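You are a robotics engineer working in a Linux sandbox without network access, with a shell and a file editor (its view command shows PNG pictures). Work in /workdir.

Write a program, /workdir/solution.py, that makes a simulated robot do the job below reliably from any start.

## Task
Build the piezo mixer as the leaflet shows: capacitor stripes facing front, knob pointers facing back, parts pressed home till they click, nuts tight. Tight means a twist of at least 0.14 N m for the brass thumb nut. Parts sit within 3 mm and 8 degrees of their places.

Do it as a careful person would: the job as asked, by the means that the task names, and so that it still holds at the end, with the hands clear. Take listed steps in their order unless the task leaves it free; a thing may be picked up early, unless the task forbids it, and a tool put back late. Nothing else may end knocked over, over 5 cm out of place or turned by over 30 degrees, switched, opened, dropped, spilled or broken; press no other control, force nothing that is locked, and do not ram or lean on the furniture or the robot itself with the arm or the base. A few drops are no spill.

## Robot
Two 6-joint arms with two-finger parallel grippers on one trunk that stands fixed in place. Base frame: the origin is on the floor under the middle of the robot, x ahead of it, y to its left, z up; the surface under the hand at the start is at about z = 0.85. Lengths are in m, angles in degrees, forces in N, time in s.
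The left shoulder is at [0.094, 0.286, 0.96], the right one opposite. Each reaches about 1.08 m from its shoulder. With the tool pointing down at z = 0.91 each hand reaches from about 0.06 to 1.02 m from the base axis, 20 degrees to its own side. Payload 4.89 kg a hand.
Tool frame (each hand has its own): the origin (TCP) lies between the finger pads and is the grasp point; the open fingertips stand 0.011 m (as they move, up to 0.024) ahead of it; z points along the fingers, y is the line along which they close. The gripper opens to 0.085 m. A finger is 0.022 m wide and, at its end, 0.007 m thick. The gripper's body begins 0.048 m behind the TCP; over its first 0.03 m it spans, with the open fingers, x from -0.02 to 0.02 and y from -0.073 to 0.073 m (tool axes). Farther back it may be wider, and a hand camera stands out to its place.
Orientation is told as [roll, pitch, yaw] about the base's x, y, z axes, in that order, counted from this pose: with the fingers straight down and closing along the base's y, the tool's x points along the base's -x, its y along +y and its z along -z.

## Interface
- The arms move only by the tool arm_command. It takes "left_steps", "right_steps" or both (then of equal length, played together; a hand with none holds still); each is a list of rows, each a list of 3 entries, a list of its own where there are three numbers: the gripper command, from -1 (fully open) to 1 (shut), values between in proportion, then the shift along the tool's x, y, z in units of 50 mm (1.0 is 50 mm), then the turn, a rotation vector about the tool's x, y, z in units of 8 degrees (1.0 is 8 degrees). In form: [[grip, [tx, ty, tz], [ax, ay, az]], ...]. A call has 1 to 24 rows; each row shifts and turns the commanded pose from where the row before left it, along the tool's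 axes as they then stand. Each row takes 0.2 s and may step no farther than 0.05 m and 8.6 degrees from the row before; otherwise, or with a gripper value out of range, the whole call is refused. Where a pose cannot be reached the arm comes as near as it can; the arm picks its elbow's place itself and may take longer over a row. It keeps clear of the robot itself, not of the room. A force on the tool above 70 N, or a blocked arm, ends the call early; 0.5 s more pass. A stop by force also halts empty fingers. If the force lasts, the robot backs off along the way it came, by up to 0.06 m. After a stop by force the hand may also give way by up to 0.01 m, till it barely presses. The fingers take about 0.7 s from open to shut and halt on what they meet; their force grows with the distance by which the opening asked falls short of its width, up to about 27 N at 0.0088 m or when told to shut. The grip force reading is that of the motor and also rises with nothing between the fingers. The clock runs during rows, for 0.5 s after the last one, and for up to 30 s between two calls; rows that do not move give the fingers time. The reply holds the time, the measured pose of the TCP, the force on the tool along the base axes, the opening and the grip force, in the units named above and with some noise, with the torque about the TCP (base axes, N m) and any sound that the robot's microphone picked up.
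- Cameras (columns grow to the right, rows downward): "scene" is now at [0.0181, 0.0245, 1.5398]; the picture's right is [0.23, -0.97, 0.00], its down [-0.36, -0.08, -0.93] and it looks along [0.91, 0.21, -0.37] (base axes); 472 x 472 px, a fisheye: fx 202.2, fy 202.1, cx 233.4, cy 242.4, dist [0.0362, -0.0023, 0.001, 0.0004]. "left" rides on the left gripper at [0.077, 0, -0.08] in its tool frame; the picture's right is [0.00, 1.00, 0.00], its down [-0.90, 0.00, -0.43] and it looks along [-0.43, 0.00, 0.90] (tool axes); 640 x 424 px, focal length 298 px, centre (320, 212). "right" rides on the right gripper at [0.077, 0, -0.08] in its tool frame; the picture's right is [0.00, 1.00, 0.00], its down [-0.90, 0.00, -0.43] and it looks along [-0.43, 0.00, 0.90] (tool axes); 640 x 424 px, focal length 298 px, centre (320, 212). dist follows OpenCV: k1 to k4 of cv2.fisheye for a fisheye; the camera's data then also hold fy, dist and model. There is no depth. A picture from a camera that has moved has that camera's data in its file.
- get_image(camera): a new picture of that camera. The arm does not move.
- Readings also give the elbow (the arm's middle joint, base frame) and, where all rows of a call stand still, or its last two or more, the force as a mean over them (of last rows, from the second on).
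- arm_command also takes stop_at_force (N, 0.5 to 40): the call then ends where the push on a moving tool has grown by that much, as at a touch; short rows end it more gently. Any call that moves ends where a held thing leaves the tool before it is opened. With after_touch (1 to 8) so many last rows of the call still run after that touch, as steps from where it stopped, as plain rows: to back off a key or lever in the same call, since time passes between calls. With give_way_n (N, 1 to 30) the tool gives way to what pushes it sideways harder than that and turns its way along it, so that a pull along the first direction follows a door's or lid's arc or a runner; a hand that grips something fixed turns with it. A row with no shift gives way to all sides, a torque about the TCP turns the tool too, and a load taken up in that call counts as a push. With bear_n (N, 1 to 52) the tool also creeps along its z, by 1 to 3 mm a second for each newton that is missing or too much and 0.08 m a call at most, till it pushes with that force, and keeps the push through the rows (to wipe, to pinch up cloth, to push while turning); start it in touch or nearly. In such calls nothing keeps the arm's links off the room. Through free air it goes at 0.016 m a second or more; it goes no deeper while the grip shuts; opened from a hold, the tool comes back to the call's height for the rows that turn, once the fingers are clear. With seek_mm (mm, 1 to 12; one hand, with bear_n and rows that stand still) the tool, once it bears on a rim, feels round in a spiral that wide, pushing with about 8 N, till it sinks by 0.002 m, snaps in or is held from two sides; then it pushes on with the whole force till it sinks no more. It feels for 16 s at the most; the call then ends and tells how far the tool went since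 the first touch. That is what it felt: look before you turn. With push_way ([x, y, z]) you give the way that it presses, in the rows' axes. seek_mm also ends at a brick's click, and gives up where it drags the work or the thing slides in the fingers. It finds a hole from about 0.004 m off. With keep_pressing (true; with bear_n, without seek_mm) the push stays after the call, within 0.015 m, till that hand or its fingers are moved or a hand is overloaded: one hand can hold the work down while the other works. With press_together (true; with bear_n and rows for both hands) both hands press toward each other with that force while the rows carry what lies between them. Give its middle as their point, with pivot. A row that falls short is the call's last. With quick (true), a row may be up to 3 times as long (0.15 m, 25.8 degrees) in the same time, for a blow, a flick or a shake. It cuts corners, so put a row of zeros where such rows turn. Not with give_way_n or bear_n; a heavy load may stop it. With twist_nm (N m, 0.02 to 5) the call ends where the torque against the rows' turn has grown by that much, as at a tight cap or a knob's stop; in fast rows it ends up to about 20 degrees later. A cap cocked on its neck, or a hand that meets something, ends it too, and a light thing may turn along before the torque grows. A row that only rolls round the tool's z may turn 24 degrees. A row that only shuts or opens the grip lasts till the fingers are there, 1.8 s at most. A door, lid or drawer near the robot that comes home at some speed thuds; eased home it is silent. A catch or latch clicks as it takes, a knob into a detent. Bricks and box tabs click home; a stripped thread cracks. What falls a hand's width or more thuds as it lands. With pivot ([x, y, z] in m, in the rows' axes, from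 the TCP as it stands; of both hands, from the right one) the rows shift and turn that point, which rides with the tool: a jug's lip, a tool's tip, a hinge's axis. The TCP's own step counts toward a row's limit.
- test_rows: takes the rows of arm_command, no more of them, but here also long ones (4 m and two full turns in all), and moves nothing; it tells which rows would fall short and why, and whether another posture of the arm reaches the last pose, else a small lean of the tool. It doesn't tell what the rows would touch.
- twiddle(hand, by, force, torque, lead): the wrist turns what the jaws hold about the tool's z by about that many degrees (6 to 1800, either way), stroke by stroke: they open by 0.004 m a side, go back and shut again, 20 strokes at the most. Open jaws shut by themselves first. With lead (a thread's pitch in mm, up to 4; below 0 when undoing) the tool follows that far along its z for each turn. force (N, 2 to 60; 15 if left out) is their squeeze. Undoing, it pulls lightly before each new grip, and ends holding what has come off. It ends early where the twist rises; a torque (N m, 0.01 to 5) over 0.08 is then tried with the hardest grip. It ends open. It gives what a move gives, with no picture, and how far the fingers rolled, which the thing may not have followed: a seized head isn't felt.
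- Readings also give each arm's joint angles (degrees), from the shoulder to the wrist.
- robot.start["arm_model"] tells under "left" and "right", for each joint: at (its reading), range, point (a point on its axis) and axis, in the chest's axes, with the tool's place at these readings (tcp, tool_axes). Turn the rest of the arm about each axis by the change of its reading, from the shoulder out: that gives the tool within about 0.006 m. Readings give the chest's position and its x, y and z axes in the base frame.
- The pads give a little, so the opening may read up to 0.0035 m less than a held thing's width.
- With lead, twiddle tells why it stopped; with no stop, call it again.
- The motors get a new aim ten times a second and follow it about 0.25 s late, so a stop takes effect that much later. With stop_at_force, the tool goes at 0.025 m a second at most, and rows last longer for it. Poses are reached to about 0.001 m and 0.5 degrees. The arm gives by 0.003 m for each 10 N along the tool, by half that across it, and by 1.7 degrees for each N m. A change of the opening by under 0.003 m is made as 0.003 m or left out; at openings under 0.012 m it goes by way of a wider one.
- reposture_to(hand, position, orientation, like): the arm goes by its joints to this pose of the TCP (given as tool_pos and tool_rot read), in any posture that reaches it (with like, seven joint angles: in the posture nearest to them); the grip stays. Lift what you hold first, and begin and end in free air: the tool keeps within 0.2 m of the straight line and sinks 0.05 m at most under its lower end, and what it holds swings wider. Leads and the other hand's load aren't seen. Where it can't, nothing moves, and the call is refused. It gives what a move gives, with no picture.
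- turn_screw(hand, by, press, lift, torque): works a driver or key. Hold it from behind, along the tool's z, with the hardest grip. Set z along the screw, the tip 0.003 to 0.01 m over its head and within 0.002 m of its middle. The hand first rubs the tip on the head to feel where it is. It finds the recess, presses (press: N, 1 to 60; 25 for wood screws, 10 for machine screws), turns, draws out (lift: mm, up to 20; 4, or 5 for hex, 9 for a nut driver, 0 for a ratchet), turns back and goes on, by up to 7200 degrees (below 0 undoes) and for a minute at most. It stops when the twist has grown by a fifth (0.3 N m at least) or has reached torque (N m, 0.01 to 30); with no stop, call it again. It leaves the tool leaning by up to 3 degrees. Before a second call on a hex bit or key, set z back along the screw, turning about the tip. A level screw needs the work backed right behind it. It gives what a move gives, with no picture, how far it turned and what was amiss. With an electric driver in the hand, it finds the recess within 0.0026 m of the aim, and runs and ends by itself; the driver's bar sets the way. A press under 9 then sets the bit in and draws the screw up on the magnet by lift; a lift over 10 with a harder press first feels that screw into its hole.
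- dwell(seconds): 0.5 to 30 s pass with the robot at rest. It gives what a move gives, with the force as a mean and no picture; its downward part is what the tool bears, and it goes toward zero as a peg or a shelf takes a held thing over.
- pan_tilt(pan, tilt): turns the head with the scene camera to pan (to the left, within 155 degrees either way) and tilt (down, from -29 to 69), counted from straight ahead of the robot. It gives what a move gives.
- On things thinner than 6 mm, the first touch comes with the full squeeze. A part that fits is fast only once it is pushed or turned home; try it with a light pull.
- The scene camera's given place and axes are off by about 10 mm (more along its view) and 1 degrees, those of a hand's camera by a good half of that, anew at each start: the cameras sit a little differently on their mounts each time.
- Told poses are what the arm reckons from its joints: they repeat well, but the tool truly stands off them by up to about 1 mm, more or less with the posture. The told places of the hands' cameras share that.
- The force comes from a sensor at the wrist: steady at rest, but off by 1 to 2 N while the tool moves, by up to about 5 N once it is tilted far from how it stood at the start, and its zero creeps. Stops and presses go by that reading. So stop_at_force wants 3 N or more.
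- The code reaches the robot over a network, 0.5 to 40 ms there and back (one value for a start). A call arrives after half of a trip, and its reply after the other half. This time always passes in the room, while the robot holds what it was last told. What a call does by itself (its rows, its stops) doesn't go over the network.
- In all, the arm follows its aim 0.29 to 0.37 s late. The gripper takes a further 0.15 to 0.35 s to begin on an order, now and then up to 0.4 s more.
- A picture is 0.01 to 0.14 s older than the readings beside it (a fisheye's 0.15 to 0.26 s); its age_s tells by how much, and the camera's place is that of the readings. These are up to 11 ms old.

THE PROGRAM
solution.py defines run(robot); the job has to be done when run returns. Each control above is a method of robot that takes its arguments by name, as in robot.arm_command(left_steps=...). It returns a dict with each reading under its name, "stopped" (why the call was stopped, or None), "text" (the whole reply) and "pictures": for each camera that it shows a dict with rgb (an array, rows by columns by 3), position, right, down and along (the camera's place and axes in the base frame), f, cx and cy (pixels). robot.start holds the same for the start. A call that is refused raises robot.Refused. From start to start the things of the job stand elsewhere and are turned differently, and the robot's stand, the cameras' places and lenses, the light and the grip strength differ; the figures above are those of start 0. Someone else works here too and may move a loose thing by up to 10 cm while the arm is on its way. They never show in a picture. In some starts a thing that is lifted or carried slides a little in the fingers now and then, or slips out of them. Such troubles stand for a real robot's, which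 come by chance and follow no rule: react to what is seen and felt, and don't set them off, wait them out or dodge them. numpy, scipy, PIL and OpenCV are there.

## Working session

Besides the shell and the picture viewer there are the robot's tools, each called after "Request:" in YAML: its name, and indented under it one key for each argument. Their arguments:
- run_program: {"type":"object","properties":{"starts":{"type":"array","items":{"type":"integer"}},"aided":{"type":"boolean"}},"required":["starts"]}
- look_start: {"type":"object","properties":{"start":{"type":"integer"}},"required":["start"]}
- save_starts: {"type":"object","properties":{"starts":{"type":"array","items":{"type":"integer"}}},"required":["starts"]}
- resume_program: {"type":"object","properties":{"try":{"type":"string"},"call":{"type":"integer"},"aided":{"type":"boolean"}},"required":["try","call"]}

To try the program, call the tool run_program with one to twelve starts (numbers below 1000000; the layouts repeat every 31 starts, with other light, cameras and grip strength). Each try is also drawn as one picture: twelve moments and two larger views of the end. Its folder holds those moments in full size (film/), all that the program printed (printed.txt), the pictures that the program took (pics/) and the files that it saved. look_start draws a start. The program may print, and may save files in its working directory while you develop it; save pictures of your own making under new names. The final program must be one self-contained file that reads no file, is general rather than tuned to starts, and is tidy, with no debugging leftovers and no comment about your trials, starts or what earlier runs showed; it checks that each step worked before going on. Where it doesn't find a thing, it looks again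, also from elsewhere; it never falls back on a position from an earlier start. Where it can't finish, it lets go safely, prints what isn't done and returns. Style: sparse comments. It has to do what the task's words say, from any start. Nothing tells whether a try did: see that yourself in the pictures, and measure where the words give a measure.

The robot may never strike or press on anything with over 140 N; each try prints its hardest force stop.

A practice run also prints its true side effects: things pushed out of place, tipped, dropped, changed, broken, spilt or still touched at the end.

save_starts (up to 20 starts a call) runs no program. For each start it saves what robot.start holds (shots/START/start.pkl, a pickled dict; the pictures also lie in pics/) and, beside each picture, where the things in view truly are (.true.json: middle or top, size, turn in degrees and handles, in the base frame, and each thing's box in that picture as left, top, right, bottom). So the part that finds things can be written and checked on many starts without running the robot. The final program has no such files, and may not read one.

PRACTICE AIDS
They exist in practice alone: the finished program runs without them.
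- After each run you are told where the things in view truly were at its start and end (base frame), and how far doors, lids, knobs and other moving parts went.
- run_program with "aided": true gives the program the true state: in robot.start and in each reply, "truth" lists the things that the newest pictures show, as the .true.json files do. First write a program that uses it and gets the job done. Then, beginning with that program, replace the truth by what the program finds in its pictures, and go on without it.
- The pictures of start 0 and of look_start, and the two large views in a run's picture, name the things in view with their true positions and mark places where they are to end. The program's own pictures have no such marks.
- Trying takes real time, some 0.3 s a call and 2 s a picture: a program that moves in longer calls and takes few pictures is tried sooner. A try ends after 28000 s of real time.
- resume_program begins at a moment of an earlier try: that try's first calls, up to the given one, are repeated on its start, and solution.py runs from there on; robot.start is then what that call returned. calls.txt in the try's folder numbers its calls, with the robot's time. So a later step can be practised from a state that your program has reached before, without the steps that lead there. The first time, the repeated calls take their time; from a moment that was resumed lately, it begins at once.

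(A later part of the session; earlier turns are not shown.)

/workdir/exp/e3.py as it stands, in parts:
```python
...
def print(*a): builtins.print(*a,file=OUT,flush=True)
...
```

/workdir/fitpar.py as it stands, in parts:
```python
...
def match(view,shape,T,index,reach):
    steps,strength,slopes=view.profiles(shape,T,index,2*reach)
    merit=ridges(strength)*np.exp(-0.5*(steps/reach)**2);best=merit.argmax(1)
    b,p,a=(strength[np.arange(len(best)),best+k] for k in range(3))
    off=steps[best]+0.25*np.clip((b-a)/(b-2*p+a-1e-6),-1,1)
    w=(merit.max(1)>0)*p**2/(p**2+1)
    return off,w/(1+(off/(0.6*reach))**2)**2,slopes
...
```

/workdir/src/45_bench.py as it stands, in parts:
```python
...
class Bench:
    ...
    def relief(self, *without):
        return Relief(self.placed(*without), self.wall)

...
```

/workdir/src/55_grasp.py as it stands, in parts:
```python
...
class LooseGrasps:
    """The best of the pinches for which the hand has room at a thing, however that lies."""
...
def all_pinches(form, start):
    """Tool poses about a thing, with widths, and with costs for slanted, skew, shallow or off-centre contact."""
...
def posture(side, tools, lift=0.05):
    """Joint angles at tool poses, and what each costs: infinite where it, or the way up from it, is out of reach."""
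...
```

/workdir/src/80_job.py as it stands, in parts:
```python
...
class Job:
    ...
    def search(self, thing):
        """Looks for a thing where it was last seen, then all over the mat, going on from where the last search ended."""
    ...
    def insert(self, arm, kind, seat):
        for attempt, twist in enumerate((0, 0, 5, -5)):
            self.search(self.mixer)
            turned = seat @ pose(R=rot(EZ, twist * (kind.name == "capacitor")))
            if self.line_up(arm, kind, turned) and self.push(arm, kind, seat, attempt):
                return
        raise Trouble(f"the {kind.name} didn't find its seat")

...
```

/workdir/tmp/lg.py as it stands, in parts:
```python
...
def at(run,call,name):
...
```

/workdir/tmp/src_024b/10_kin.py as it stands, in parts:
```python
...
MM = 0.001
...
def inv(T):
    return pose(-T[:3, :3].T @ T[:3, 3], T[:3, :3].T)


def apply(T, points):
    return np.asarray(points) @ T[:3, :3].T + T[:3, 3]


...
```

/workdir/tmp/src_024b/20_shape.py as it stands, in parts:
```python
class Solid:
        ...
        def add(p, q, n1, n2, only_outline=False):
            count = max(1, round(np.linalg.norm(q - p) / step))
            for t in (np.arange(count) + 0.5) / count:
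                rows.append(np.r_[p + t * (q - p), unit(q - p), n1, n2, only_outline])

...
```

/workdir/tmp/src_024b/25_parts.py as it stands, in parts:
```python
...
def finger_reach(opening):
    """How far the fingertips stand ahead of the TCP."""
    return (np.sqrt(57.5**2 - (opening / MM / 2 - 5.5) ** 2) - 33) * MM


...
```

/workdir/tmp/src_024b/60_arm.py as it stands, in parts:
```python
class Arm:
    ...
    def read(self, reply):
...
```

View /workdir/tmp/a.png

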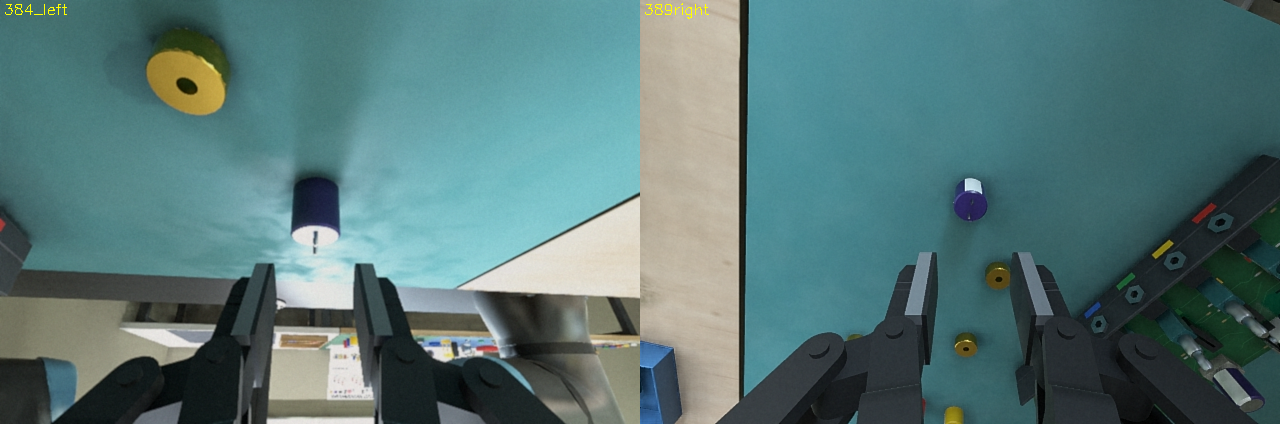

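```bash
cd /workdir; export OMP_NUM_THREADS=1 PYTHONPATH=/workdir:$PYTHONPATH; n=$(grep -n "714. *272.1" runs/025_start9/out.txt | head -1 | cut -d: -f1); sed -n "$((n)),$((n+42))p" runs/025_start9/out.txt | cut -c1-170; echo; n=$(grep -n "528.1 152.3" runs/025_start6/out.txt | head -1 | cut -d: -f1); sed -n "$((n)),$((n+16))p" runs/025_start6/out.txt | cut -c1-170; cat pv.py | head -40; cat runs/025_start9/calls.txt | head -5
```

```text
found red card [714.  272.1 876.1] [10.  -0.1  0.1] False 1.58 E[1.  0.1 2.1] tilt 89/90 yaw -0.1
plan red card False [('left', np.float64(8.2), array([ 24.9,  -0.2,  14.2, -10. ,   0.1,  -0.1]))]
#198 t404.7 r7.1  {'left_steps': 10} p[0.7142, 0.2761, 0.9693] F[0.1, -0.5, -0.3] w38.4 g0.1
#199 pic left r0.9
  track red card [-0.9  0.3  1.2 -0.2  0.  -0.2] f0.75 l0.99 3304 E[0.1 0.4 3.3] tilt 89/90 yaw -0.3
  guess red card [  1.4  -0.4  -3.7   1.3 179.4   1. ] 0.95 0.85 E[ 1.5 -0.  -0.6] tilt 90/90 yaw -0.6
#200 t407.1 r2.1  {'left_steps': 2, 'stop_at_force': 8} p[0.7128, 0.2759, 0.9373] F[0.1, -0.1, 0.3] w38.4 g0.1
#201 pic left r1.4
  track red card [-0.3 -0.  -0.1 -0.1  0.6  0.3] f0.77 l1.02 4485 E[-0.3  0.4  3.1] tilt 90/90 yaw -0.1
  guess red card [  1.9  -0.4  -3.6   0.5 178.8   0.7] 0.97 0.87 E[ 1.6 -0.1 -0.6] tilt 90/90 yaw -0.3
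#202 t409.2 r1.7  {'left_steps': 1, 'stop_at_force': 8} p[0.713, 0.2759, 0.9116] F[-0.1, -0.3, 0.0] w38.4 g0.0
#203 t410.7 r1.1  {'left_steps': 4, 'stop_at_force': 6} p[0.7134, 0.276, 0.9031] F[0.0, -0.1, 0.0] w38.4 g0.0
#204 t412.3 r3.6  {'left_steps': 1} p[0.713, 0.2757, 0.9041] F[-0.5, -0.1, 2.6] w0.0 g26.6
TROUBLE the fingers didn't close on the red card as expected
#205 t413.4 r1.5  {'left_steps': 1, 'stop_at_force': 10} p[0.7127, 0.2766, 0.9158] F[0.0, -0.5, -0.2] w0.0 g26.8 stopped in row 1 (left hand): the held thing left the too
#206 t416.2 r2.6  {'left_steps': 2, 'stop_at_force': 15} p[0.7126, 0.2764, 0.9698] F[0.1, -0.2, -0.6] w0.0 g27.8
#207 t417.6 r1.5  {'right_steps': 1, 'stop_at_force': 10} p[0.3491, -0.3799, 1.0996] F[0.5, 0.1, 0.0] w53.8 g0.2
#208 t420.3 r2.2  {'left_steps': 10} p[0.7159, 0.2912, 0.9694] F[0.7, -0.5, 0.2] w85.1 g0.0
#209 pic left r1.1
#210 t425.0 r3.8  {'left_steps': 20} p[0.7155, 0.2537, 0.9704] F[-0.5, 0.4, -0.4] w85.1 g0.1
#211 pic left r1.0
found red card [714.3 266.5 876.6] [-10.  -0.   0.] True 1.01 E[0.3 0.5 2.6] tilt 90/90 yaw 9.3
plan red card False [('left', np.float64(7.3), array([-24.5,   0. ,  13.9,  10. ,   0. ,  -0. ]))]
#212 t435.3 r6.5  {'left_steps': 10} p[0.7149, 0.2701, 0.9692] F[0.2, -0.6, -0.2] w40.0 g0.2
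#213 pic left r1.4
  track red card [-0.1 -0.4  0.   0.   0.  -0.5] f0.71 l1.07 3266 E[0.3 0.1 2.6] tilt 90/90 yaw 8.8
#214 t437.5 r1.8  {'left_steps': 2, 'stop_at_force': 8} p[0.7136, 0.2701, 0.9359] F[0.1, -0.2, -0.1] w40.0 g0.1
#215 pic left r1.0
  track red card [-0.4  0.1 -0.   0.   0.   0.8] f0.69 l1.07 4538 E[-0.3  0.2  2.6] tilt 90/90 yaw 9.6
#216 t439.3 r1.4  {'left_steps': 1, 'stop_at_force': 8} p[0.7138, 0.2696, 0.9109] F[0.3, -0.2, 0.0] w40.0 g0.0
#217 t440.8 r1.1  {'left_steps': 4, 'stop_at_force': 6} p[0.7141, 0.2694, 0.9014] F[0.5, 0.0, -0.2] w40.0 g0.0
#218 t442.2 r2.2  {'left_steps': 1} p[0.7148, 0.2738, 0.9091] F[-1.7, 11.6, 15.9] w4.8 g35.6
TROUBLE the fingers didn't close on the red card as expected
#219 t443.8 r2.7  {'left_steps': 1, 'stop_at_force': 10} p[0.7135, 0.2692, 0.9222] F[0.1, -0.2, -0.5] w0.0 g28.2 stopped in row 1 (left hand): the held thing left the too
#220 t446.3 r3.0  {'left_steps': 2, 'stop_at_force': 15} p[0.7137, 0.2692, 0.9694] F[-0.1, -0.1, -0.6] w0.0 g28.3
#221 t447.7 r1.6  {'right_steps': 1, 'stop_at_force': 10} p[0.3492, -0.3797, 1.1197] F[0.2, 0.1, -0.7] w53.8 g0.1
#222 t448.6 r1.0  {'right_steps': 1} p[0.3496, -0.3797, 1.0804] F[0.6, -0.1, 0.1] w53.8 g0.1
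#223 t450.9 r1.9  {'left_steps': 8} p[0.7229, 0.2827, 0.9695] F[0.3, -0.4, 0.2] w85.1 g0.0
#224 pic left r1.0
#225 t455.6 r3.8  {'left_steps': 20} p[0.7168, 0.2477, 0.9696] F[-0.1, -0.3, -0.6] w85.1 g0.1
#226 pic left r0.9
found red card [715.2 266.1 876.6] [-10.  -0.  -0.] True 1.57 E[0.2 0.1 2.6] tilt 90/90 yaw -4.4
plan red card False [('left', np.float64(7.3), array([-24.5,   0.1,  13.9,  10. ,   0. ,   0. ]))]

found green card [528.1 152.3 878. ] [-8.6  0.1  5.2] False 1.22 E[ 1.1 -0.7  0. ] tilt 59/59 yaw 0.3
plan green card False [('right', np.float64(14.0), array([-20.4,  15.4,  26.6,   9. ,  -0. ,  -4.3]))]
#97 t208.2 r8.4  {'left_steps': 1} p[0.5978, 0.1251, 0.9713] F[-1.2, 1.3, -1.2] w85.2 g0.0
#98 t211.6 r4.6  {'left_steps': 13} p[0.402, 0.3752, 1.3507] F[0.2, -0.5, 0.1] w85.2 g0.0
#99 t215.7 r3.1  {'right_steps': 17} p[0.531, 0.1669, 0.9705] F[-0.2, -0.4, 0.4] w34.0 g0.1
#100 pic right r0.9
  track green card [-0.7 -0.7  0.7  1.1 -0.6  0.2] f0.80 l0.53 4281 E[ 0.3 -1.5  0.8] tilt 58/59 yaw 2.4
  guess green card [-0.3 -0.9  1.8 -5.1  3.5  0.1] 0.90 0.84 E[ 0.3 -1.9  2.1] tilt 62/59 yaw -6.8
#101 t219.3 r2.3  {'right_steps': 2, 'stop_at_force': 8} p[0.5276, 0.1666, 0.9401] F[-0.2, 0.2, 0.1] w34.0 g0.0
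#102 pic right r1.6
  track green card [ 0.   0.1 -0.  -2.  -0.2 -0. ] f0.75 l0.53 5911 E[ 0.3 -1.2  0.9] tilt 58/59 yaw -0.8
  guess green card [ -0.   -0.9   1.1 150.   -5.7  95. ] 0.86 0.86 E[ 0.2 -1.9  2.1] tilt 57/59 yaw -5.1
#103 t222.6 r2.1  {'right_steps': 1, 'stop_at_force': 8} p[0.5297, 0.1669, 0.9145] F[-0.6, -0.2, 0.4] w34.0 g0.1
#104 t224.1 r1.2  {'right_steps': 4, 'stop_at_force': 6} p[0.5309, 0.167, 0.9046] F[-0.6, -0.3, 0.3] w34.0 g0.0
#105 t225.6 r1.9  {'right_steps': 1} p[0.5364, 0.1673, 0.9144] F[9.3, 0.0, 16.4] w0.0 g33.1
TROUBLE the fingers didn't close on the green card as expected
#106 t227.0 r2.4  {'left_steps': 1, 'stop_at_force': 10} p[0.4018, 0.3745, 1.3707] F[-0.2, -0.1, -0.4] w85.2 g0.1
"pv.py run n[:x0,y0,x1,y1] ... : montage of a run's pictures by call number"
from dev import *
def show(ims,cols=3,name='a'):
    h=max(i.shape[0] for i in ims);w=max(i.shape[1] for i in ims);ims=[np.pad(i,((0,h-i.shape[0]),(0,w-i.shape[1]),(0,0))) for i in ims]
    cols=min(cols,len(ims));ims+=[ims[0]*0]*(-len(ims)%cols)
    cv2.imwrite(f'/workdir/tmp/{name}.png',np.vstack([np.hstack(ims[i:i+cols]) for i in range(0,len(ims),cols)]))
if __name__=='__main__':
    P={n:p for n,s,p,_,_ in pics(sys.argv[1])};ims=[]
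    for a in sys.argv[2:]:
        n,*c=a.split(':');im=bgr(P[int(n)])
        if c: x0,y0,x1,y1=(200,100,440,300) if c[0]=='c' else map(int,c[0].split(','));im=im[y0:y1,x0:x1]
        im=cv2.resize(im,None,fx=420/im.shape[1],fy=420/im.shape[1],interpolation=cv2.INTER_CUBIC if c else cv2.INTER_AREA);cv2.putText(im,n,(3,14),0,.5,(255,255,255));ims.append(im)
    show(ims)
1 6.0 s arm_command
2 6.0 s get_image
3 8.5 s arm_command
4 8.5 s get_image
5 10.0 s arm_command
```

```bash
cd /workdir; export OMP_NUM_THREADS=1 PYTHONPATH=/workdir:$PYTHONPATH; python pv.py 025_start9 199:c 201:c 209:c 211:c 215:c 226:c; cp tmp/a.png tmp/b.png; python pv.py 025_start6 96:c 100:c 102:c; python -c "
import cv2,numpy as np
a=cv2.imread('tmp/a.png');b=cv2.imread('tmp/b.png');cv2.imwrite('tmp/a.png',np.vstack([b,a]))"
```

```text
(no output)
```

View /workdir/tmp/a.png

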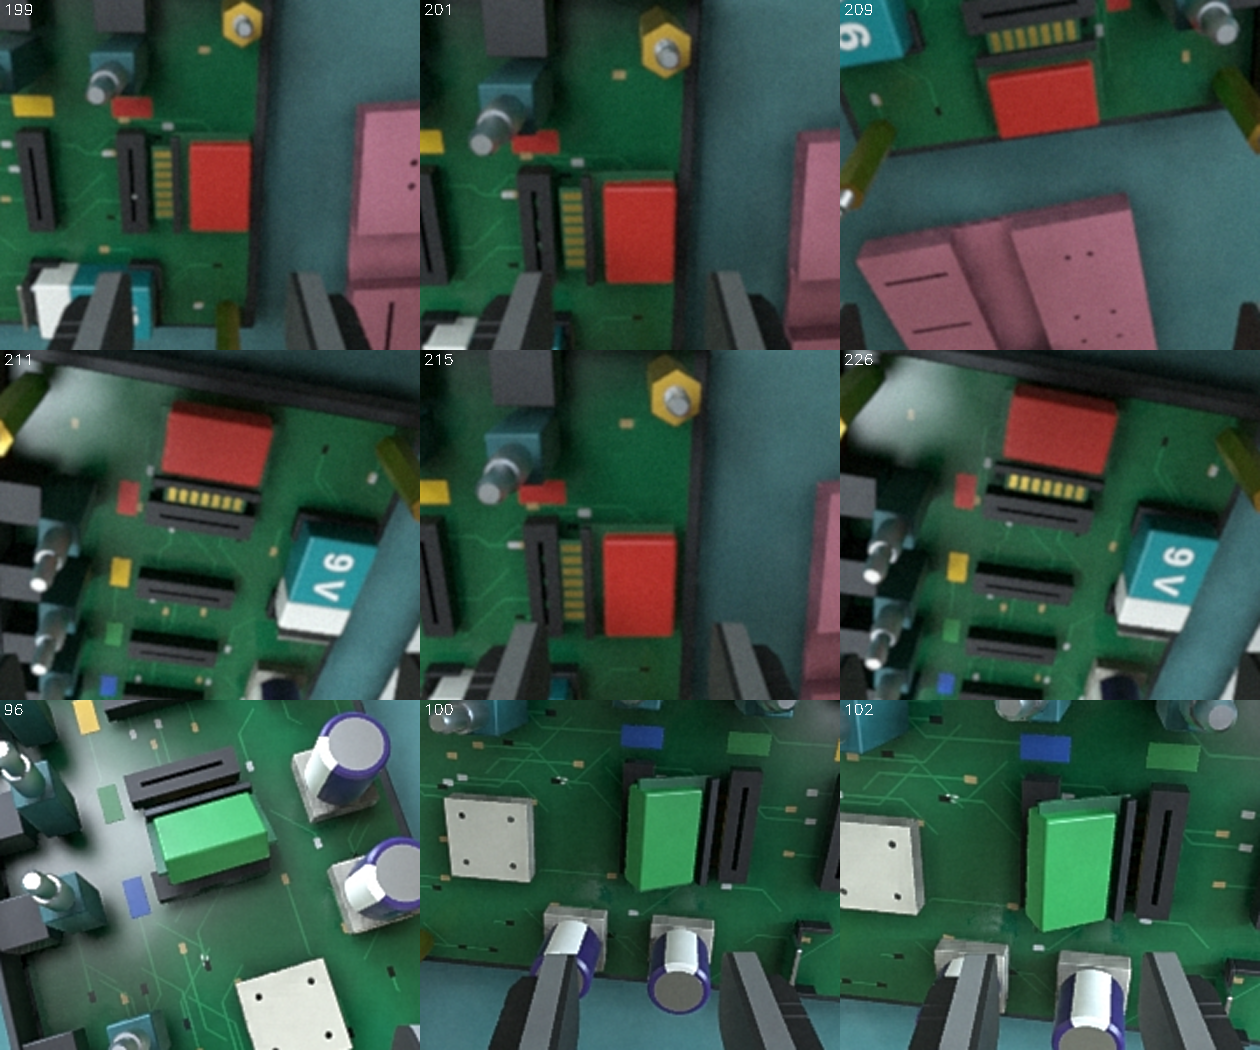

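```bash
cd /workdir; cat tmp/lg.py; cat src/50_room.py; cat dev.py | head -50; cat ed.py
```

```text
"fetch plans for recorded odd poses"
from rec import *
from rec import _K
def at(run,call,name):
    job,truth=job_at(run,call);b=job.bench
    ts=[t for t in b.things if t.name==name and t.pose is not None];t=max(ts,key=lambda t:t.askew)
    t0=time.process_time();c=job.planner(t,_K[name],np.eye(4)).fetch()
    M=inv(job.mixer.pose)
    if c is None: print(run,call,name,'None',f'{time.process_time()-t0:.1f}s');return job,t,c
    G=M@t.pose@c.grasp
    print(run,call,name,c.arm.side,f'cost {c.cost:.1f} gap {c.gap/MM:.0f} w {c.width/MM:.0f} tip',(apply(G,(0,0,finger_reach(c.width)))/MM).round(1),'part',(apply(M,t.middle)/MM).round(1),'z',G[:3,2],'y',G[:3,1],f'{time.process_time()-t0:.1f}s')
    return job,t,c
if __name__=='__main__':
    import re
    for run in sorted(glob.glob('runs/024_*'))[int(sys.argv[1])::2]:
        n=0;last=None
        for l in open(run+'/out.txt'):
            if l.startswith('#'): n=int(re.match(r'#(\d+)',l)[1])
            m=re.match(r'plan (.*?) False|TROUBLE there is no way to take the (.*)',l)
            if l.startswith('found'): odd=' False ' in l or float(l.split(']')[0].split()[-1].strip('[')) >876
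            if m and odd and n>20 and not(m[2] and last==m[2]):
                last=m[2];odd=False
                try: at(run[5:],n,m[1] or m[2])
                except Exception as e: print(run,n,repr(e))


@functools.cache
def hand_points(opening_mm, shut_mm):
    """Points on the fingertips and on the rest of the hand, in the tool frame."""
    solids = finger_solids(opening_mm * MM, shut_mm * MM)
    tips, rest = Shape(solids[:4], 3, 4), Shape(solids[4:] + body_solids(), 8, 9)
    return [np.float32(np.concatenate([s.points, s.edges[:, :3], *s.corners])) for s in (tips, rest)]


def arm_points(side, q):
    """Points along the middle of the arm's links."""
    tool, corner = chain(side, q)
    top, elbow, fore, fore_end, knee, wrist = np.moveaxis(corner, 1, 0)
    z, inward = tool[:, :3, 2], unit(knee - fore_end)
    links = ((top, elbow, 5), (fore - 0.035 * inward, fore_end, 10),
             (fore_end - 0.02 * inward, knee + 0.03 * inward, 5),
             (knee, wrist + 0.3 * (wrist - knee), 4), (wrist - 0.03 * z, wrist + 0.11 * z, 4))
    return np.concatenate([np.linspace(a, b, count, axis=1) for a, b, count in links], 1)


class Relief:
    """The heights of everything on the table in cells of 1 mm, and the wall on the left."""

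    CORNER, CELLS = np.array([0.1, -0.6]), (1280, 1440)

    def __init__(self, placed, wall):
        self.wall = wall
        height = np.full(self.CELLS, TABLE, np.float32)
        for corners in sorted((apply(T, c) for shape, T in placed for c in shape.corners), key=lambda c: c[:, 2].max()):
            outline = np.rint(hull((corners[:, :2] - self.CORNER)[:, ::-1] / MM - 0.5)).astype(np.int32)
            cv2.fillConvexPoly(height, outline, max(TABLE, corners[:, 2].max()))
        self.maps = {0: (height, 1)}

    def widened(self, mm):
        if mm not in self.maps:
            cell = 1 if mm < 6 else 2 if mm < 20 else 8
            coarse = cv2.dilate(self.maps[0][0], np.ones((cell, cell), np.uint8), anchor=(0, 0))[::cell, ::cell]
            self.maps[mm] = cv2.dilate(coarse, disc(round(mm / cell))), cell
        return self.maps[mm]

    def under(self, points, mm):
        height, cell = self.widened(mm)
        i, j = (np.clip(((points[..., k] - self.CORNER[k]) / (cell * MM)).astype(np.int32), 0, height.shape[k] - 1)
                for k in (0, 1))
        return height[i, j]

    def above(self, poses, points, mm):
        """For each pose: how far the points stay above all that lies within mm to their side."""
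        poses = np.float32(poses).reshape(-1, 4, 4)
        world = points @ poses[:, :3, :3].transpose(0, 2, 1) + poses[:, None, :3, 3]
        clear = (world[..., 2] - self.under(world, mm)).min(1)
        return np.where(world[..., 1].max(1) < self.wall - 5 * MM, clear, -1)

    def arm_clear(self, side, q):
        points = arm_points(side, q)
        return ((points[..., 2] - 0.055 > self.under(points, 48)) & (points[..., 1] < self.wall - 0.055)).all(1)

    def room_for(self, tools, opening, shut, margin=2):
        """0 where the hand doesn't fit at a tool pose, 1 where it just fits, 2 where it has room to spare."""
        tips, rest = hand_points(round(opening / MM), round(shut / MM))
        fits = self.above(tools, tips, margin) > (margin - 1.5) * MM
        fits &= self.above(tools, rest, 3 * margin) > 1.5 * margin * MM
        room = fits.astype(int)
        if fits.any():
            room[fits] += (self.above(tools[fits], tips, 5) > 0.5 * MM) & (self.above(tools[fits], rest, 12) > 7 * MM)
        return room

    def headroom(self, tools, opening, load=None):
        """How far hand and load stay above what they might brush on their way."""
        fifth = opening / MM / 5
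        points = np.concatenate(hand_points(5 * math.ceil(fifth - 0.1), 5 * math.floor(fifth)))[::2]
        return self.above(tools, points if load is None else np.r_[points, np.float32(load)], 12)

    def transit(self, side, start, goal, opening, load=None):
        """Tool poses from one set of joint angles to another, lifted over what lies between."""
        t = np.linspace(0, 1, 61)[:, None]
        ease, bump = np.clip(1.3 * t - 0.15, 0, 1), np.clip(np.minimum(t, 1 - t) / 0.2, 0, 1)
        needed = np.minimum(15 * MM, self.headroom(chain(side, [start, goal])[0], opening, load).min() - 3 * MM)
        for lift, swing in ((0, 0), (3, 0), (6, 0), (6, 8), (10, 0), (15, 0), (15, 12), (25, 0), (25, 20)):
            q = start + (ease if lift else t) * (goal - start) + bump * (swing * SIDE[side], -lift, 0, -lift, 0, 0)
            tools = chain(side, q)[0]
            if ((q > np.minimum(JOINT_LOW, np.minimum(start, goal)) - 4).all() and self.arm_clear(side, q[4:-4]).all()
                    and self.headroom(tools[2:-2], opening, load).min() > needed):
                return thinned(tools)
        return None


def thinned(tools):
    """Few poses that follow the same way, each within one row of the last."""
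    kept = [tools[0]]
    for tool, following in zip(tools[1:], tools[2:]):
        distance, angle = gap_between(kept[-1], following)
        if distance > 0.045 or angle > 8.2:
            kept += line(kept[-1], tool, 0.046, 8.3)
    return kept[1:] + line(kept[-1], tools[-1], 0.046, 8.3)
import glob,sys,pickle,time
for _f in sorted(glob.glob('/workdir/src/*.py')): exec(compile(open(_f).read(),_f,'exec'))
from ld import load,bgr,calls,pics
from mont import mont
np.set_printoptions(precision=2,suppress=True,linewidth=160)
def draw(view,items,scale=3,crop=True,margin=15,gain=None):
    im=view.rgb[:,:,::-1]
    im=np.clip(im*(gain or 1),0,255).astype('u1')
    im=cv2.resize(im,None,fx=scale,fy=scale,interpolation=cv2.INTER_CUBIC);A=[]
    for shape,T in items:
        idx=view.edge_samples(shape,T);px=view.project(apply(T,shape.edges[idx,:3]));A.append(px)
        for u,v in (px+.5)*scale-.5: cv2.circle(im,(int(round(u)),int(round(v))),0 if scale<3 else 1,(255,0,255),-1)
    A=np.concatenate(A)
    if crop and len(A):
        a=np.maximum((A.min(0)-margin)*scale,0).astype(int);b=((A.max(0)+margin)*scale).astype(int);im=im[a[1]:b[1],a[0]:b[0]]
    return im
def fitdims(views,Ts,solids,which,reach=1.5,step=1.0):
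    """per solid: refit bounding extents; prints new (cx,cy,w,d,low,high)"""
    for it,r in enumerate((reach*2,reach,reach,reach*.6)):
        sh=Shape(solids,step,20);N={i:[np.eye(6)*1e7,np.zeros(6),0] for i in which}
        for v,T in zip(views,Ts):
            idx=v.edge_samples(sh,T)
            if len(idx)<5: continue
            off,w,J=v.match(sh,T,idx,r);w=w/(1+(off/(.6*r))**2)**2
            for i in which:
                m=sh.edge_of[idx]==i;s=solids[i]
                Jl=J[m,:3]@(inv(v.camera)@T@s.at)[:3,:3];P=apply(inv(s.at),sh.edges[idx[m],:3])
                lo=np.r_[s.outline.min(0),s.low];hi=np.r_[s.outline.max(0),s.high];t=(P-lo)/(hi-lo)
                if s.flat: t[:,2]=1
                K=np.c_[Jl*(1-t),Jl*t];N[i][0]+=K.T*w[m]@K;N[i][1]+=K.T@(w[m]*off[m]);N[i][2]+=w[m].sum()
        for i in which:
            s=solids[i];d=np.linalg.solve(N[i][0],N[i][1]);lo=np.r_[s.outline.min(0),s.low];hi=np.r_[s.outline.max(0),s.high]
            l2,h2=lo+d[:3],hi+d[3:]
            if s.flat: l2[2]=h2[2]-.05*MM
            s.outline=l2[:2]+(s.outline-lo[:2])/(hi-lo)[:2]*(h2-l2)[:2];s.low,s.high=l2[2],h2[2]
    for i in which:
        s=solids[i];lo,hi=s.outline.min(0)/MM,s.outline.max(0)/MM
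        print(i,s.paint,'c',((lo+hi)/2).round(1),'s',(hi-lo).round(1),'z',round(s.low/MM,1),round(s.high/MM,1),'n',int(N[i][2]))
def dbg(*a):
    if VERBOSE: print(*a)
VERBOSE=False
ERR=DIFF=lambda *a:""
class Stub:
    def __init__(s,start): s.start=start
def views_of(run,skip_start=True):
    """[(call number, side, View, readings, truth)] with calibrated mounts"""
    C=calls(run);arms={h:Arm(Stub(C[0][2]),h) for h in SIDE}
    for a in arms.values(): a.calibrate()
    out=[]
    for n,s,p,last,t in pics(run):
def sub(f,a,b):
    import glob
    f=glob.glob(f'/workdir/src/{f}*')[0] if f.isdigit() else f
    s=open(f).read();assert s.count(a)==1,(f,s.count(a),a);open(f,'w').write(s.replace(a,b))
def between(f,a,b,new):
    "replaces from the start of a up to (not including) b"
    import glob
    f=glob.glob(f'/workdir/src/{f}*')[0] if f.isdigit() else f
    s=open(f).read();assert s.count(a)==1,(f,s.count(a),a);i=s.index(a);j=s.index(b,i+1) if b else len(s);open(f,'w').write(s[:i]+new+s[j:])
```

```bash
cd /workdir; export OMP_NUM_THREADS=1 PYTHONPATH=/workdir:$PYTHONPATH; cat > tmp/lg2.py <<'E'
import sys; sys.path.insert(0,'/workdir/tmp')
from lg import *
from lg import _K
def cands(run,call,name,top=14):
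    job,t,c=at(run,call,name);M=inv(job.mixer.pose);relief=job.bench.relief(t)
    print(' part axes in chassis',(M@t.pose)[:3,:3].T.round(2).tolist())
    pin=list(all_pinches(t.form,t.pose))
    for tight in (False,True):
        g=LooseGrasps(pin,relief,tight)
        pc=np.min([posture(a.side,g.tools)[1] for a in job.arms],0)
        tot=g.cost+pc+6*np.abs(g.tools[:,2,1]);seen=set()
        for i in np.argsort(tot):
            G=inv(t.pose)@g.tools[i];key=(tight,round(g.width[i]/MM/4),tuple((np.abs(G[:3,1])*3).round()))
            if key in seen: continue
            seen.add(key)
            print(tight,f'w{g.width[i]/MM:.0f} cost {g.cost[i]:.1f} post {pc[i]:.1f} tot {tot[i]:.1f} tip',(apply(G,(0,0,finger_reach(g.width[i])))/MM).round(1),'y',G[:3,1],'z',G[:3,2])
            if len(seen)>=top//2: break
if __name__=='__main__':
    cands('025_start9',197,'red card');cands('025_start6',96,'green card')
E
python tmp/lg2.py
```

```text
025_start9 197 red card left cost 8.1 gap 5 w 44 tip [-119.2    3.8   21.1] part [-104.9   -1.4   26.1] z [ 0. -0. -1.] y [-0.49 -0.87 -0.  ] 6.1s
 part axes in chassis [[0.01, 0.01, 1.0], [-0.01, 1.0, -0.01], [-1.0, -0.01, 0.01]]
False w44 cost 6.4 post 0.0 tot 6.4 tip [-5.1  5.4 24.5] y [-0.01 -0.87  0.5 ] z [-1.    0.01 -0.01]
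False w42 cost 6.6 post 0.0 tot 6.6 tip [-5.1  9.7 21.8] y [ 0.01  0.77 -0.64] z [-1.    0.01 -0.01]
False w36 cost 7.1 post 0.0 tot 7.1 tip [ 1.   0.  15.4] y [0.01 1.   0.  ] z [-1.    0.01 -0.01]
False w46 cost 7.1 post 0.0 tot 7.1 tip [-5.1  3.5 19.8] y [-0.01 -0.87  0.5 ] z [-1.    0.01 -0.01]
False w28 cost 8.4 post 0.0 tot 8.4 tip [ 1.  -5.  13.9] y [-0.01 -0.    1.  ] z [-1.    0.01 -0.01]
False w30 cost 7.0 post 0.2 tot 8.4 tip [-2.4  0.  13.4] y [-0.22 -0.    0.98] z [-0.98  0.01 -0.22]
False w44 cost 8.5 post 0.3 tot 8.7 tip [-4.1 10.1 23.5] y [-0.01 -0.77  0.64] z [-0.97  0.17  0.19]
True w40 cost 7.8 post 0.0 tot 7.8 tip [-7.   0.  15.3] y [-0.01 -1.   -0.  ] z [-1.    0.01 -0.01]
True w44 cost 8.6 post 0.0 tot 8.6 tip [-9.1  5.4 24.5] y [ 0.01  0.87 -0.5 ] z [-1.    0.01 -0.01]
True w42 cost 9.1 post 0.0 tot 9.1 tip [-5.1  9.7 21.8] y [ 0.01  0.77 -0.64] z [-1.    0.01 -0.01]
True w42 cost 9.5 post 0.0 tot 9.5 tip [-5.1  1.  25.4] y [-0.01 -0.99  0.17] z [-1.    0.01 -0.01]
True w46 cost 9.6 post 0.0 tot 9.6 tip [-5.   1.1 15.5] y [-0.01 -0.87  0.5 ] z [-1.    0.01 -0.01]
True w30 cost 8.9 post 0.0 tot 9.6 tip [-1.7 -0.  13.6] y [-0.11 -0.    0.99] z [-0.99  0.01 -0.11]
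True w36 cost 9.6 post 0.0 tot 9.6 tip [ 1.   0.  15.4] y [-0.01 -1.   -0.  ] z [-1.    0.01 -0.01]
025_start6 96 green card left cost 15.4 gap 5 w 22 tip [19.3  2.7 30.9] part [12.7  2.4 26.9] z [ 0.1   0.01 -0.99] y [0.99 0.05 0.1 ] 3.7s
 part axes in chassis [[0.51, 0.01, -0.86], [0.01, 1.0, 0.01], [0.86, -0.01, 0.51]]
False w26 cost 11.7 post 0.0 tot 11.7 tip [ 2.5  0.4 15.7] y [0.51 0.06 0.86] z [ 0.86 -0.01 -0.51]
False w36 cost 12.6 post 1.0 tot 14.3 tip [-8.7 -1.5 16.1] y [-0.02  0.97 -0.26] z [ 0.5  -0.22 -0.84]
False w22 cost 13.9 post 0.0 tot 14.5 tip [-0.1  0.5 18. ] y [-0.42 -0.06 -0.9 ] z [ 0.91 -0.01 -0.42]
True w26 cost 12.7 post 0.0 tot 13.3 tip [ 1.5  0.4 16.6] y [-0.42 -0.06 -0.9 ] z [ 0.91 -0.01 -0.42]
True w38 cost 13.9 post 0.0 tot 13.9 tip [-3.9  1.9 12.9] y [-0.07 -0.99 -0.09] z [ 0.86 -0.01 -0.51]
True w36 cost 13.3 post 0.3 tot 14.2 tip [-8.7 -0.5 12.2] y [-0.07 -0.99  0.11] z [ 0.69 -0.13 -0.71]
True w26 cost 14.2 post 0.0 tot 14.2 tip [ 2.5  0.4 15.7] y [-0.51 -0.06 -0.86] z [ 0.86 -0.01 -0.51]
True w38 cost 14.1 post 0.3 tot 15.0 tip [ 0.5  1.6 25.9] y [ 0.02 -0.97  0.26] z [ 0.96 -0.05 -0.26]
True w36 cost 14.8 post 0.0 tot 15.4 tip [-6.6 -2.3  9. ] y [-0.02  0.97 -0.26] z [ 0.86 -0.12 -0.49]
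True w28 cost 15.6 post 0.0 tot 15.6 tip [  0.6 -17.8  12.4] y [ 0.46 -0.44  0.77] z [ 0.86 -0.01 -0.51]
```

```bash
cd /workdir; export OMP_NUM_THREADS=1 PYTHONPATH=/workdir:$PYTHONPATH;  n=$(grep -n "571. *168.2" runs/025_start13/out.txt | head -1 | cut -d: -f1); sed -n "$((n)),$((n+26))p" runs/025_start13/out.txt | cut -c1-170; for r in runs/025_* runs/024_*; do echo $r $(grep -E "^plan .* False|TROUBLE" $r/out.txt | awk '/^plan/{ if (p) printf "%s:ok ", p; match($0,/float64\([0-9.]+/); p=$2 substr($0,RSTART+7,RLENGTH-7)} /TROUBLE/{ if (p) printf "%s:%s ", p, $4$5$6; p=""} END{if(p) print p":ok"}'); done | cut -c1-330
```

```text
found red card [571.  168.2 879. ] [-9.5 -0.  -3. ] False 1.37 E[-0.   0.2 -0. ] tilt 108/107 yaw 0.7
plan red card False [('right', np.float64(13.1), array([-19.2,   5.2, -10.6,   9.5,   0. ,   3. ]))]
#52 t128.6 r15.2  {'left_steps': 20} p[0.3998, 0.379, 1.3508] F[0.2, 0.2, -0.7] w85.1 g0.1
#53 t132.9 r5.2  {'right_steps': 18} p[0.5563, 0.1709, 0.9669] F[0.0, -0.1, -0.6] w48.1 g0.1
#54 pic right r0.9
  track red card [-1.9  0.3 -0.8  0.1 -3.6 -1.1] f0.66 l0.46 3659 E[-1.7  0.2 -0.2] tilt 104/107 yaw -0.5
  guess red card [-1.8 -0.   3.7  1.9  1.6  1.2] 0.76 0.74 E[-3.7  0.5  3.2] tilt 105/107 yaw 1.2
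#55 t136.1 r2.7  {'right_steps': 1, 'stop_at_force': 8} p[0.5522, 0.1708, 0.9377] F[0.0, -0.1, -0.2] w48.1 g0.0
#56 pic right r1.3
  track red card [ 0.4 -0.3  0.5  0.3  2.1  0.5] f0.61 l0.52 4683 E[-1.5  0.1 -0.1] tilt 106/107 yaw 0.1
  guess red card [-3.4  0.5  5.9  3.6  4.2  3.1] 0.72 0.66 E[-5.2  1.3  5.2] tilt 110/107 yaw 4.6
#57 t139.3 r2.3  {'right_steps': 1, 'stop_at_force': 8} p[0.5547, 0.1712, 0.9125] F[-0.3, 0.1, -0.5] w48.1 g0.1
#58 t140.8 r1.3  {'right_steps': 4, 'stop_at_force': 6} p[0.554, 0.1717, 0.9039] F[-0.2, -0.1, -0.5] w48.1 g0.0
#59 t142.6 r2.2  {'right_steps': 1} p[0.5536, 0.1718, 0.9042] F[-2.2, 0.1, 0.1] w35.5 g42.9
#60 t143.9 r1.6  {'right_steps': 3} p[0.5544, 0.1713, 0.9794] F[-0.1, -0.5, -1.1] w35.5 g43.2
#61 t145.6 r3.1  {'right_steps': 5} p[0.4244, 0.0324, 0.9812] F[0.0, -0.2, -0.3] w0.0 g28.0 heard: thud stopped in row 5 (right hand): the held thing left the tool; the c
TROUBLE the red card slipped out of the fingers
#62 t147.0 r2.5  {'left_steps': 1, 'stop_at_force': 10} p[0.3998, 0.3785, 1.3707] F[0.3, 0.6, -0.7] w85.1 g0.1 heard: thud, thud
#63 t148.4 r2.1  {'right_steps': 1, 'stop_at_force': 10} p[0.4245, 0.0325, 1.0014] F[-0.4, 0.1, -1.0] w0.0 g34.4
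#64 t151.5 r3.6  {'right_steps': 12} p[0.3504, -0.38, 1.0788] F[-0.1, 0.1, -0.6] w0.0 g34.7
#65 t154.8 r4.2  {'left_steps': 13} p[0.4517, 0.0274, 1.0658] F[0.5, 1.1, -0.2] w85.1 g0.0
#66 pic left r1.0
#67 t158.6 r3.9  {'left_steps': 15} p[0.4448, -0.0606, 1.0479] F[0.7, 0.4, -0.6] w85.1 g0.1
#68 pic left r0.9
#69 t162.6 r5.8  {'left_steps': 16} p[0.4671, 0.5152, 1.0641] F[0.5, 0.6, -0.7] w85.1 g0.1
#70 pic left r1.5
#71 t165.0 r3.8  {'left_steps': 8} p[0.4799, 0.268, 1.0654] F[0.3, 0.9, -0.5] w85.1 g0.1
runs/025_start11 battery(9.1:slippedoutof capacitor(1.8:ok capacitor(5.9:ok capacitor(5.8:ok capacitor(5.8:ok capacitor(5.8:ok capacitor(5.8:ok capacitor(5.8:ok capacitor(5.8:ok capacitor(5.8:ok capacitor(5.8:ok capacitor(5.8:ok capacitor(5.8:ok capacitor(5.8:ok capacitor(5.8:ok
runs/025_start13 red(13.1:cardslippedout
runs/025_start15 capacitor(6.1:slippedoutof capacitor(8.6:ok capacitor(10.4:slippedoutof capacitor(5.8:slippedoutof module(16.3:didn'tcloseon
runs/025_start18 red(2.6:cardslippedout red(7.0:didn'tcloseon red(6.7:didn'tcloseon red(7.2:didn'tcloseon red(3.9:cardslippedout red(9.6:ok red(0.5:ok yellow(3.9:cardslippedout yellow(12.0:ok yellow(0.5:cardslippedout blue(1.6:cardslippedout blue(11.2:ok
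runs/025_start19 yellow(9.7:knobslippedout green(24.8:didn'tcloseon green(19.5:ok green(20.4:didn'tcloseon green(22.6:knobslippedout blue(14.9:knobslippedout black(6.9:ok
runs/025_start2 battery(6.5:ok capacitor(6.0:ok red(3.4:cardslippedout red(14.1:ok yellow(0.6:cardslippedout yellow(11.4:cardslippedout green(10.6:ok blue(4.0:cardslippedout blue(16.6:cardslippedout
runs/025_start21 yellow(3.8:ok yellow(6.2:knobslippedout
runs/025_start22 red(13.7:cardslippedout red(13.0:cardslippedout red(3.3:ok yellow(3.8:cardslippedout yellow(3.6:ok green(5.0:cardslippedout green(6.9:cardslippedout blue(10.5:ok
runs/025_start4 red(0.6:cardslippedout red(9.4:ok yellow(0.7:cardslippedout yellow(17.0:cardslippedout yellow(14.7:ok green(2.8:ok blue(13.1:ok
runs/025_start6 green(14.0:didn'tcloseon green(13.9:didn'tcloseon green(14.6:didn'tcloseon green(11.6:didn'tcloseon green(14.9:didn'tcloseon green(13.9:didn'tcloseon green(11.7:didn'tcloseon
runs/025_start7 battery(6.4:ok red(11.7:didn'tcloseon red(11.9:cardslippedout yellow(14.1:cardslippedout yellow(12.7:ok
runs/025_start9 capacitor(8.9:ok red(13.1:cardslippedout red(8.2:didn'tcloseon red(7.3:didn'tcloseon red(7.3:didn'tcloseon red(7.3:didn'tcloseon red(8.1:didn'tcloseon red(9.2:didn'tcloseon red(9.3:didn'tcloseon red(10.1:ok red(7.2:didn'tgetround
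runs/024_start1 capacitor(1.9:ok
runs/024_start10 red(9.9:ok red(10.2:knobslippedout yellow(4.8:ok yellow(7.5:ok yellow(7.2:ok yellow(7.3:ok yellow(7.4:ok yellow(2.8:ok
runs/024_start12 green(2.8:ok green(2.8:knobslippedout black(6.2:ok black(6.2:ok black(6.2:ok black(6.0:ok
runs/024_start14 red(0.5:cardslippedout
runs/024_start16 battery(2.5:slippedoutof battery(6.8:didn'tcloseon battery(3.6:ok battery(6.0:ok battery(4.9:slippedoutof module(5.3:slippedoutof green(2.8:cardslippedout green(0.5:ok blue(2.1:cardslippedout
runs/024_start20 red(6.9:ok red(7.3:ok red(7.2:ok red(7.1:ok red(7.2:ok red(7.1:ok red(7.1:ok red(7.2:ok red(7.1:ok red(7.1:ok red(7.1:ok red(7.1:ok red(7.1:ok red(7.1:ok red(7.1:ok red(7.1:knobslippedout red(7.2:ok red(7.9:knobslippedout
runs/024_start24 capacitor(2.7:slippedoutof yellow(0.5:cardslippedout yellow(0.5:ok yellow(7.2:cardslippedout green(13.8:didn'tcloseon
runs/024_start3 capacitor(5.7:slippedoutof module(4.7:slippedoutof module(3.4:ok module(5.8:ok module(4.5:ok
runs/024_start5 red(1.6:ok yellow(7.8:cardslippedout green(9.0:cardslippedout green(9.5:ok green(11.1:cardslippedout green(9.7:cardslippedout blue(4.1:ok
runs/024_start8 capacitor(0.5:slippedoutof module(2.8:slippedoutof module(7.4:ok module(4.5:ok red(4.6:cardslippedout red(0.9:ok red(0.6:ok
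```

```bash
cd /workdir; cat > tmp/lp.py <<'E'
import glob,re,sys
for f in sorted(glob.glob(f'runs/{sys.argv[1]}_*/out.txt')):
    L=open(f).read().split('\n');i=0
    for i,l in enumerate(L):
        m=re.match(r'plan (.*?) False .*float64\(([\d.]+)\), array\(\[(.*)\]\)',l)
        if not m or float(m[2])<6.4: continue
        res='ok';w0=w1=None
        for k in L[i+1:]:
            if k.startswith(('plan','=====')): break
            if k.startswith('TROUBLE'): res=k[8:50];break
            g=re.search(r" w([\d.]+) g([-\d.]+)",k)
            if g and w1 is None:
                if float(g[2])>12 and "_steps': 1}" in k and w0: w1=g[1]
                elif 'stop_at_force' in k: w0=g[1]
        if w1 or res!='ok': print(f[5:16],m[1],m[2],re.sub(' +',' ',m[3]).replace(',',''),'| open',w0,'shut',w1,res)
E
python tmp/lp.py 025
```

```text
025_start11 battery 9.1  19.8 1.9 -11.6 -7.9 -0.9 6.  | open 38.4 shut 27.2 ok
025_start13 red card 13.1 -19.2 5.2 -10.6 9.5 0.  3.  | open 48.1 shut 35.5 the red card slipped out of the fingers
025_start15 capacitor 10.4  15.9 -26.7 12.5 -7.6 6.5 0.  | open 35.5 shut 25.2 ok
025_start15 module 16.3  13.  -12.  -25.4 -5.7 -0.  8.2 | open 14.4 shut 0.0 the fingers didn't close on the module as 
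025_start18 red card 7.0 -23.2 0.2 15.  10.  -0.1 -0.5 | open 40.3 shut 0.0 the fingers didn't close on the red card a
025_start18 red card 6.7 -22.2 -0.  17.1 9.9 0.  -1.5 | open 40.1 shut 6.0 the fingers didn't close on the red card a
025_start18 red card 7.2  23.4 -0.2 15.1 -10.  0.1 -0.6 | open 38.4 shut 0.0 the fingers didn't close on the red card a
025_start18 red card 9.6  12.5 -0.1 -10.9 -9.3 -0.4 3.8 | open 46.3 shut 40.3 ok
025_start18 yellow card 12.0 24.5 -0.6 21.2 -8.2 0.3 -5.7 | open 42.0 shut 34.1 ok
025_start18 blue card 11.2 -14.1 4.3 -4.8 2.5 -1.1 9.6 | open 48.0 shut 37.9 ok
025_start19 yellow knob 9.7 -10.9 15.7 12.5 4.1 -5.8 -7.1 | open 29.9 shut 20.2 ok
025_start19 green knob 24.8  14.9 -22.1 20.5 -8.7 4.3 -2.4 | open 20.5 shut 0.0 the fingers didn't close on the green knob
025_start19 green knob 20.4  -3.9 -28.8 18.6 -3.  9.5 -0.8 | open 21.6 shut 0.0 the fingers didn't close on the green knob
025_start19 green knob 22.6 -10.3 -25.3 18.3 -1.4 9.7 -1.8 | open 20.5 shut 18.0 ok
025_start19 blue knob 14.9  6.2 -21.3 15.1 -2.3 8.3 -5.  | open 26.3 shut 19.4 ok
025_start19 black knob 6.9  -7.3 -12.7 26.6 3.5 6.1 -7.1 | open 37.1 shut 27.7 ok
025_start2/ battery 6.5  1.4 2.1 25.  0.7 5.  -8.7 | open 62.4 shut 49.2 ok
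025_start2/ red card 14.1 24.8 0.2 9.8 -7.8 0.2 6.2 | open 42.0 shut 34.0 ok
025_start2/ yellow card 11.4 -18.2 -3.1 10.7 5.2 4.  7.6 | open 50.0 shut 40.0 ok
025_start2/ green card 10.6 14.1 2.9 -1.9 -9.8 -0.4 1.7 | open 48.0 shut 42.8 ok
025_start2/ blue card 16.6 23.2 -5.3 24.3 -8.6 4.  -3.1 | open 34.0 shut 23.2 the blue card slipped out of the fingers
025_start22 red card 13.7 -21.2 23.5 14.6 8.7 -5.  -0.3 | open 40.3 shut 29.2 ok
025_start22 red card 13.0 17.7 -4.1 1.5 -9.6 0.  2.9 | open 56.3 shut 22.0 the red card slipped out of the fingers
025_start22 green card 6.9 -20.5 -0.1 17.6 9.8 -0.1 -1.8 | open 40.3 shut 29.2 ok
025_start22 blue card 10.5 16.3 -3.9 -5.  -9.9 1.5 0.3 | open 50.4 shut 40.9 ok
025_start4/ red card 9.4 -20.1 -5.1 19.6 9.7 -0.3 2.5 | open 53.8 shut 42.5 ok
025_start4/ yellow card 17.0 -22.  4.5 28.2 9.4 -1.6 -3.  | open 48.0 shut 37.1 the yellow card slipped out of the fingers
025_start4/ yellow card 14.7 21.3 1.6 24.6 -9.4 -0.7 -3.4 | open 30.4 shut 22.6 ok
025_start4/ blue card 13.1 -20.8 -6.2 10.3 8.7 5.  0.  | open 46.4 shut 35.5 ok
025_start6/ green card 14.0 -20.4 15.4 26.6 9.  -0.  -4.3 | open 34.0 shut 0.0 the fingers didn't close on the green card
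025_start6/ green card 13.9 -20.5 15.  26.6 9.1 0.1 -4.2 | open 34.0 shut 0.0 the fingers didn't close on the green card
025_start6/ green card 14.6 22.4 2.8 27.5 -8.6 -2.9 -4.1 | open 34.0 shut 0.0 the fingers didn't close on the green card
025_start6/ green card 11.6 -20.9 1.1 26.6 9.1 -0.5 -4.1 | open 34.0 shut 0.0 the fingers didn't close on the green card
025_start6/ green card 14.9 20.7 -3.4 32.1 -8.6 -0.2 -5.1 | open 30.0 shut 0.0 the fingers didn't close on the green card
025_start6/ green card 13.9  20.5 -15.5 26.5 -9.1 0.  -4.2 | open 34.0 shut 0.0 the fingers didn't close on the green card
025_start6/ green card 11.7 -20.6 -0.7 26.8 9.1 0.3 -4.2 | open 34.0 shut 0.0 the fingers didn't close on the green card
025_start7/ battery 6.4 11.3 0.  26.9 -7.1 0.  -7.1 | open 36.0 shut 26.5 ok
025_start7/ red card 11.7 -24.8 8.7 13.8 8.7 -5.  0.2 | open 40.1 shut 35.7 the fingers didn't close on the red card a
025_start7/ red card 11.9 -25.2 2.7 14.4 8.7 -5.  -0.4 | open 40.1 shut 29.9 ok
025_start7/ yellow card 14.1 -15.9 1.9 13.3 6.4 -2.  -7.4 | open 48.3 shut 42.5 ok
025_start7/ yellow card 12.7 -18.1 1.9 1.3 10.  -0.3 -0.5 | open 47.9 shut 41.1 ok
025_start9/ capacitor 8.9  3.5 -19.9 28.9 -1.2 7.  -7.1 | open 31.4 shut 21.8 ok
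025_start9/ red card 13.1 -20.9 12.1 10.3 8.7 -5.  0.1 | open 46.1 shut 35.5 ok
025_start9/ red card 8.2  24.9 -0.2 14.2 -10.  0.1 -0.1 | open 38.4 shut 0.0 the fingers didn't close on the red card a
025_start9/ red card 7.3 -24.5 0.  13.9 10.  0.  -0.  | open 40.0 shut 4.8 the fingers didn't close on the red card a
025_start9/ red card 7.3 -24.5 0.1 13.9 10.  0.  0.  | open 40.3 shut 0.6 the fingers didn't close on the red card a
025_start9/ red card 7.3 -24.6 -0.  13.9 10.  0.  0.  | open 38.4 shut 3.5 the fingers didn't close on the red card a
025_start9/ red card 8.1 -22.5 0.1 22.9 9.7 -0.  -2.6 | open 33.9 shut 0.3 the fingers didn't close on the red card a
025_start9/ red card 9.2  25.4 -1.5 14.3 -10.  0.6 -0.2 | open 38.4 shut 1.9 the fingers didn't close on the red card a
025_start9/ red card 9.3 17.  -2.6 3.3 -9.9 -0.1 -1.5 | open 48.3 shut 0.0 the fingers didn't close on the red card a
025_start9/ red card 7.2 -15.3 -16.7 13.8 9.9 1.1 -1.2 | open 48.0 shut None the fingers didn't get round the red card
```

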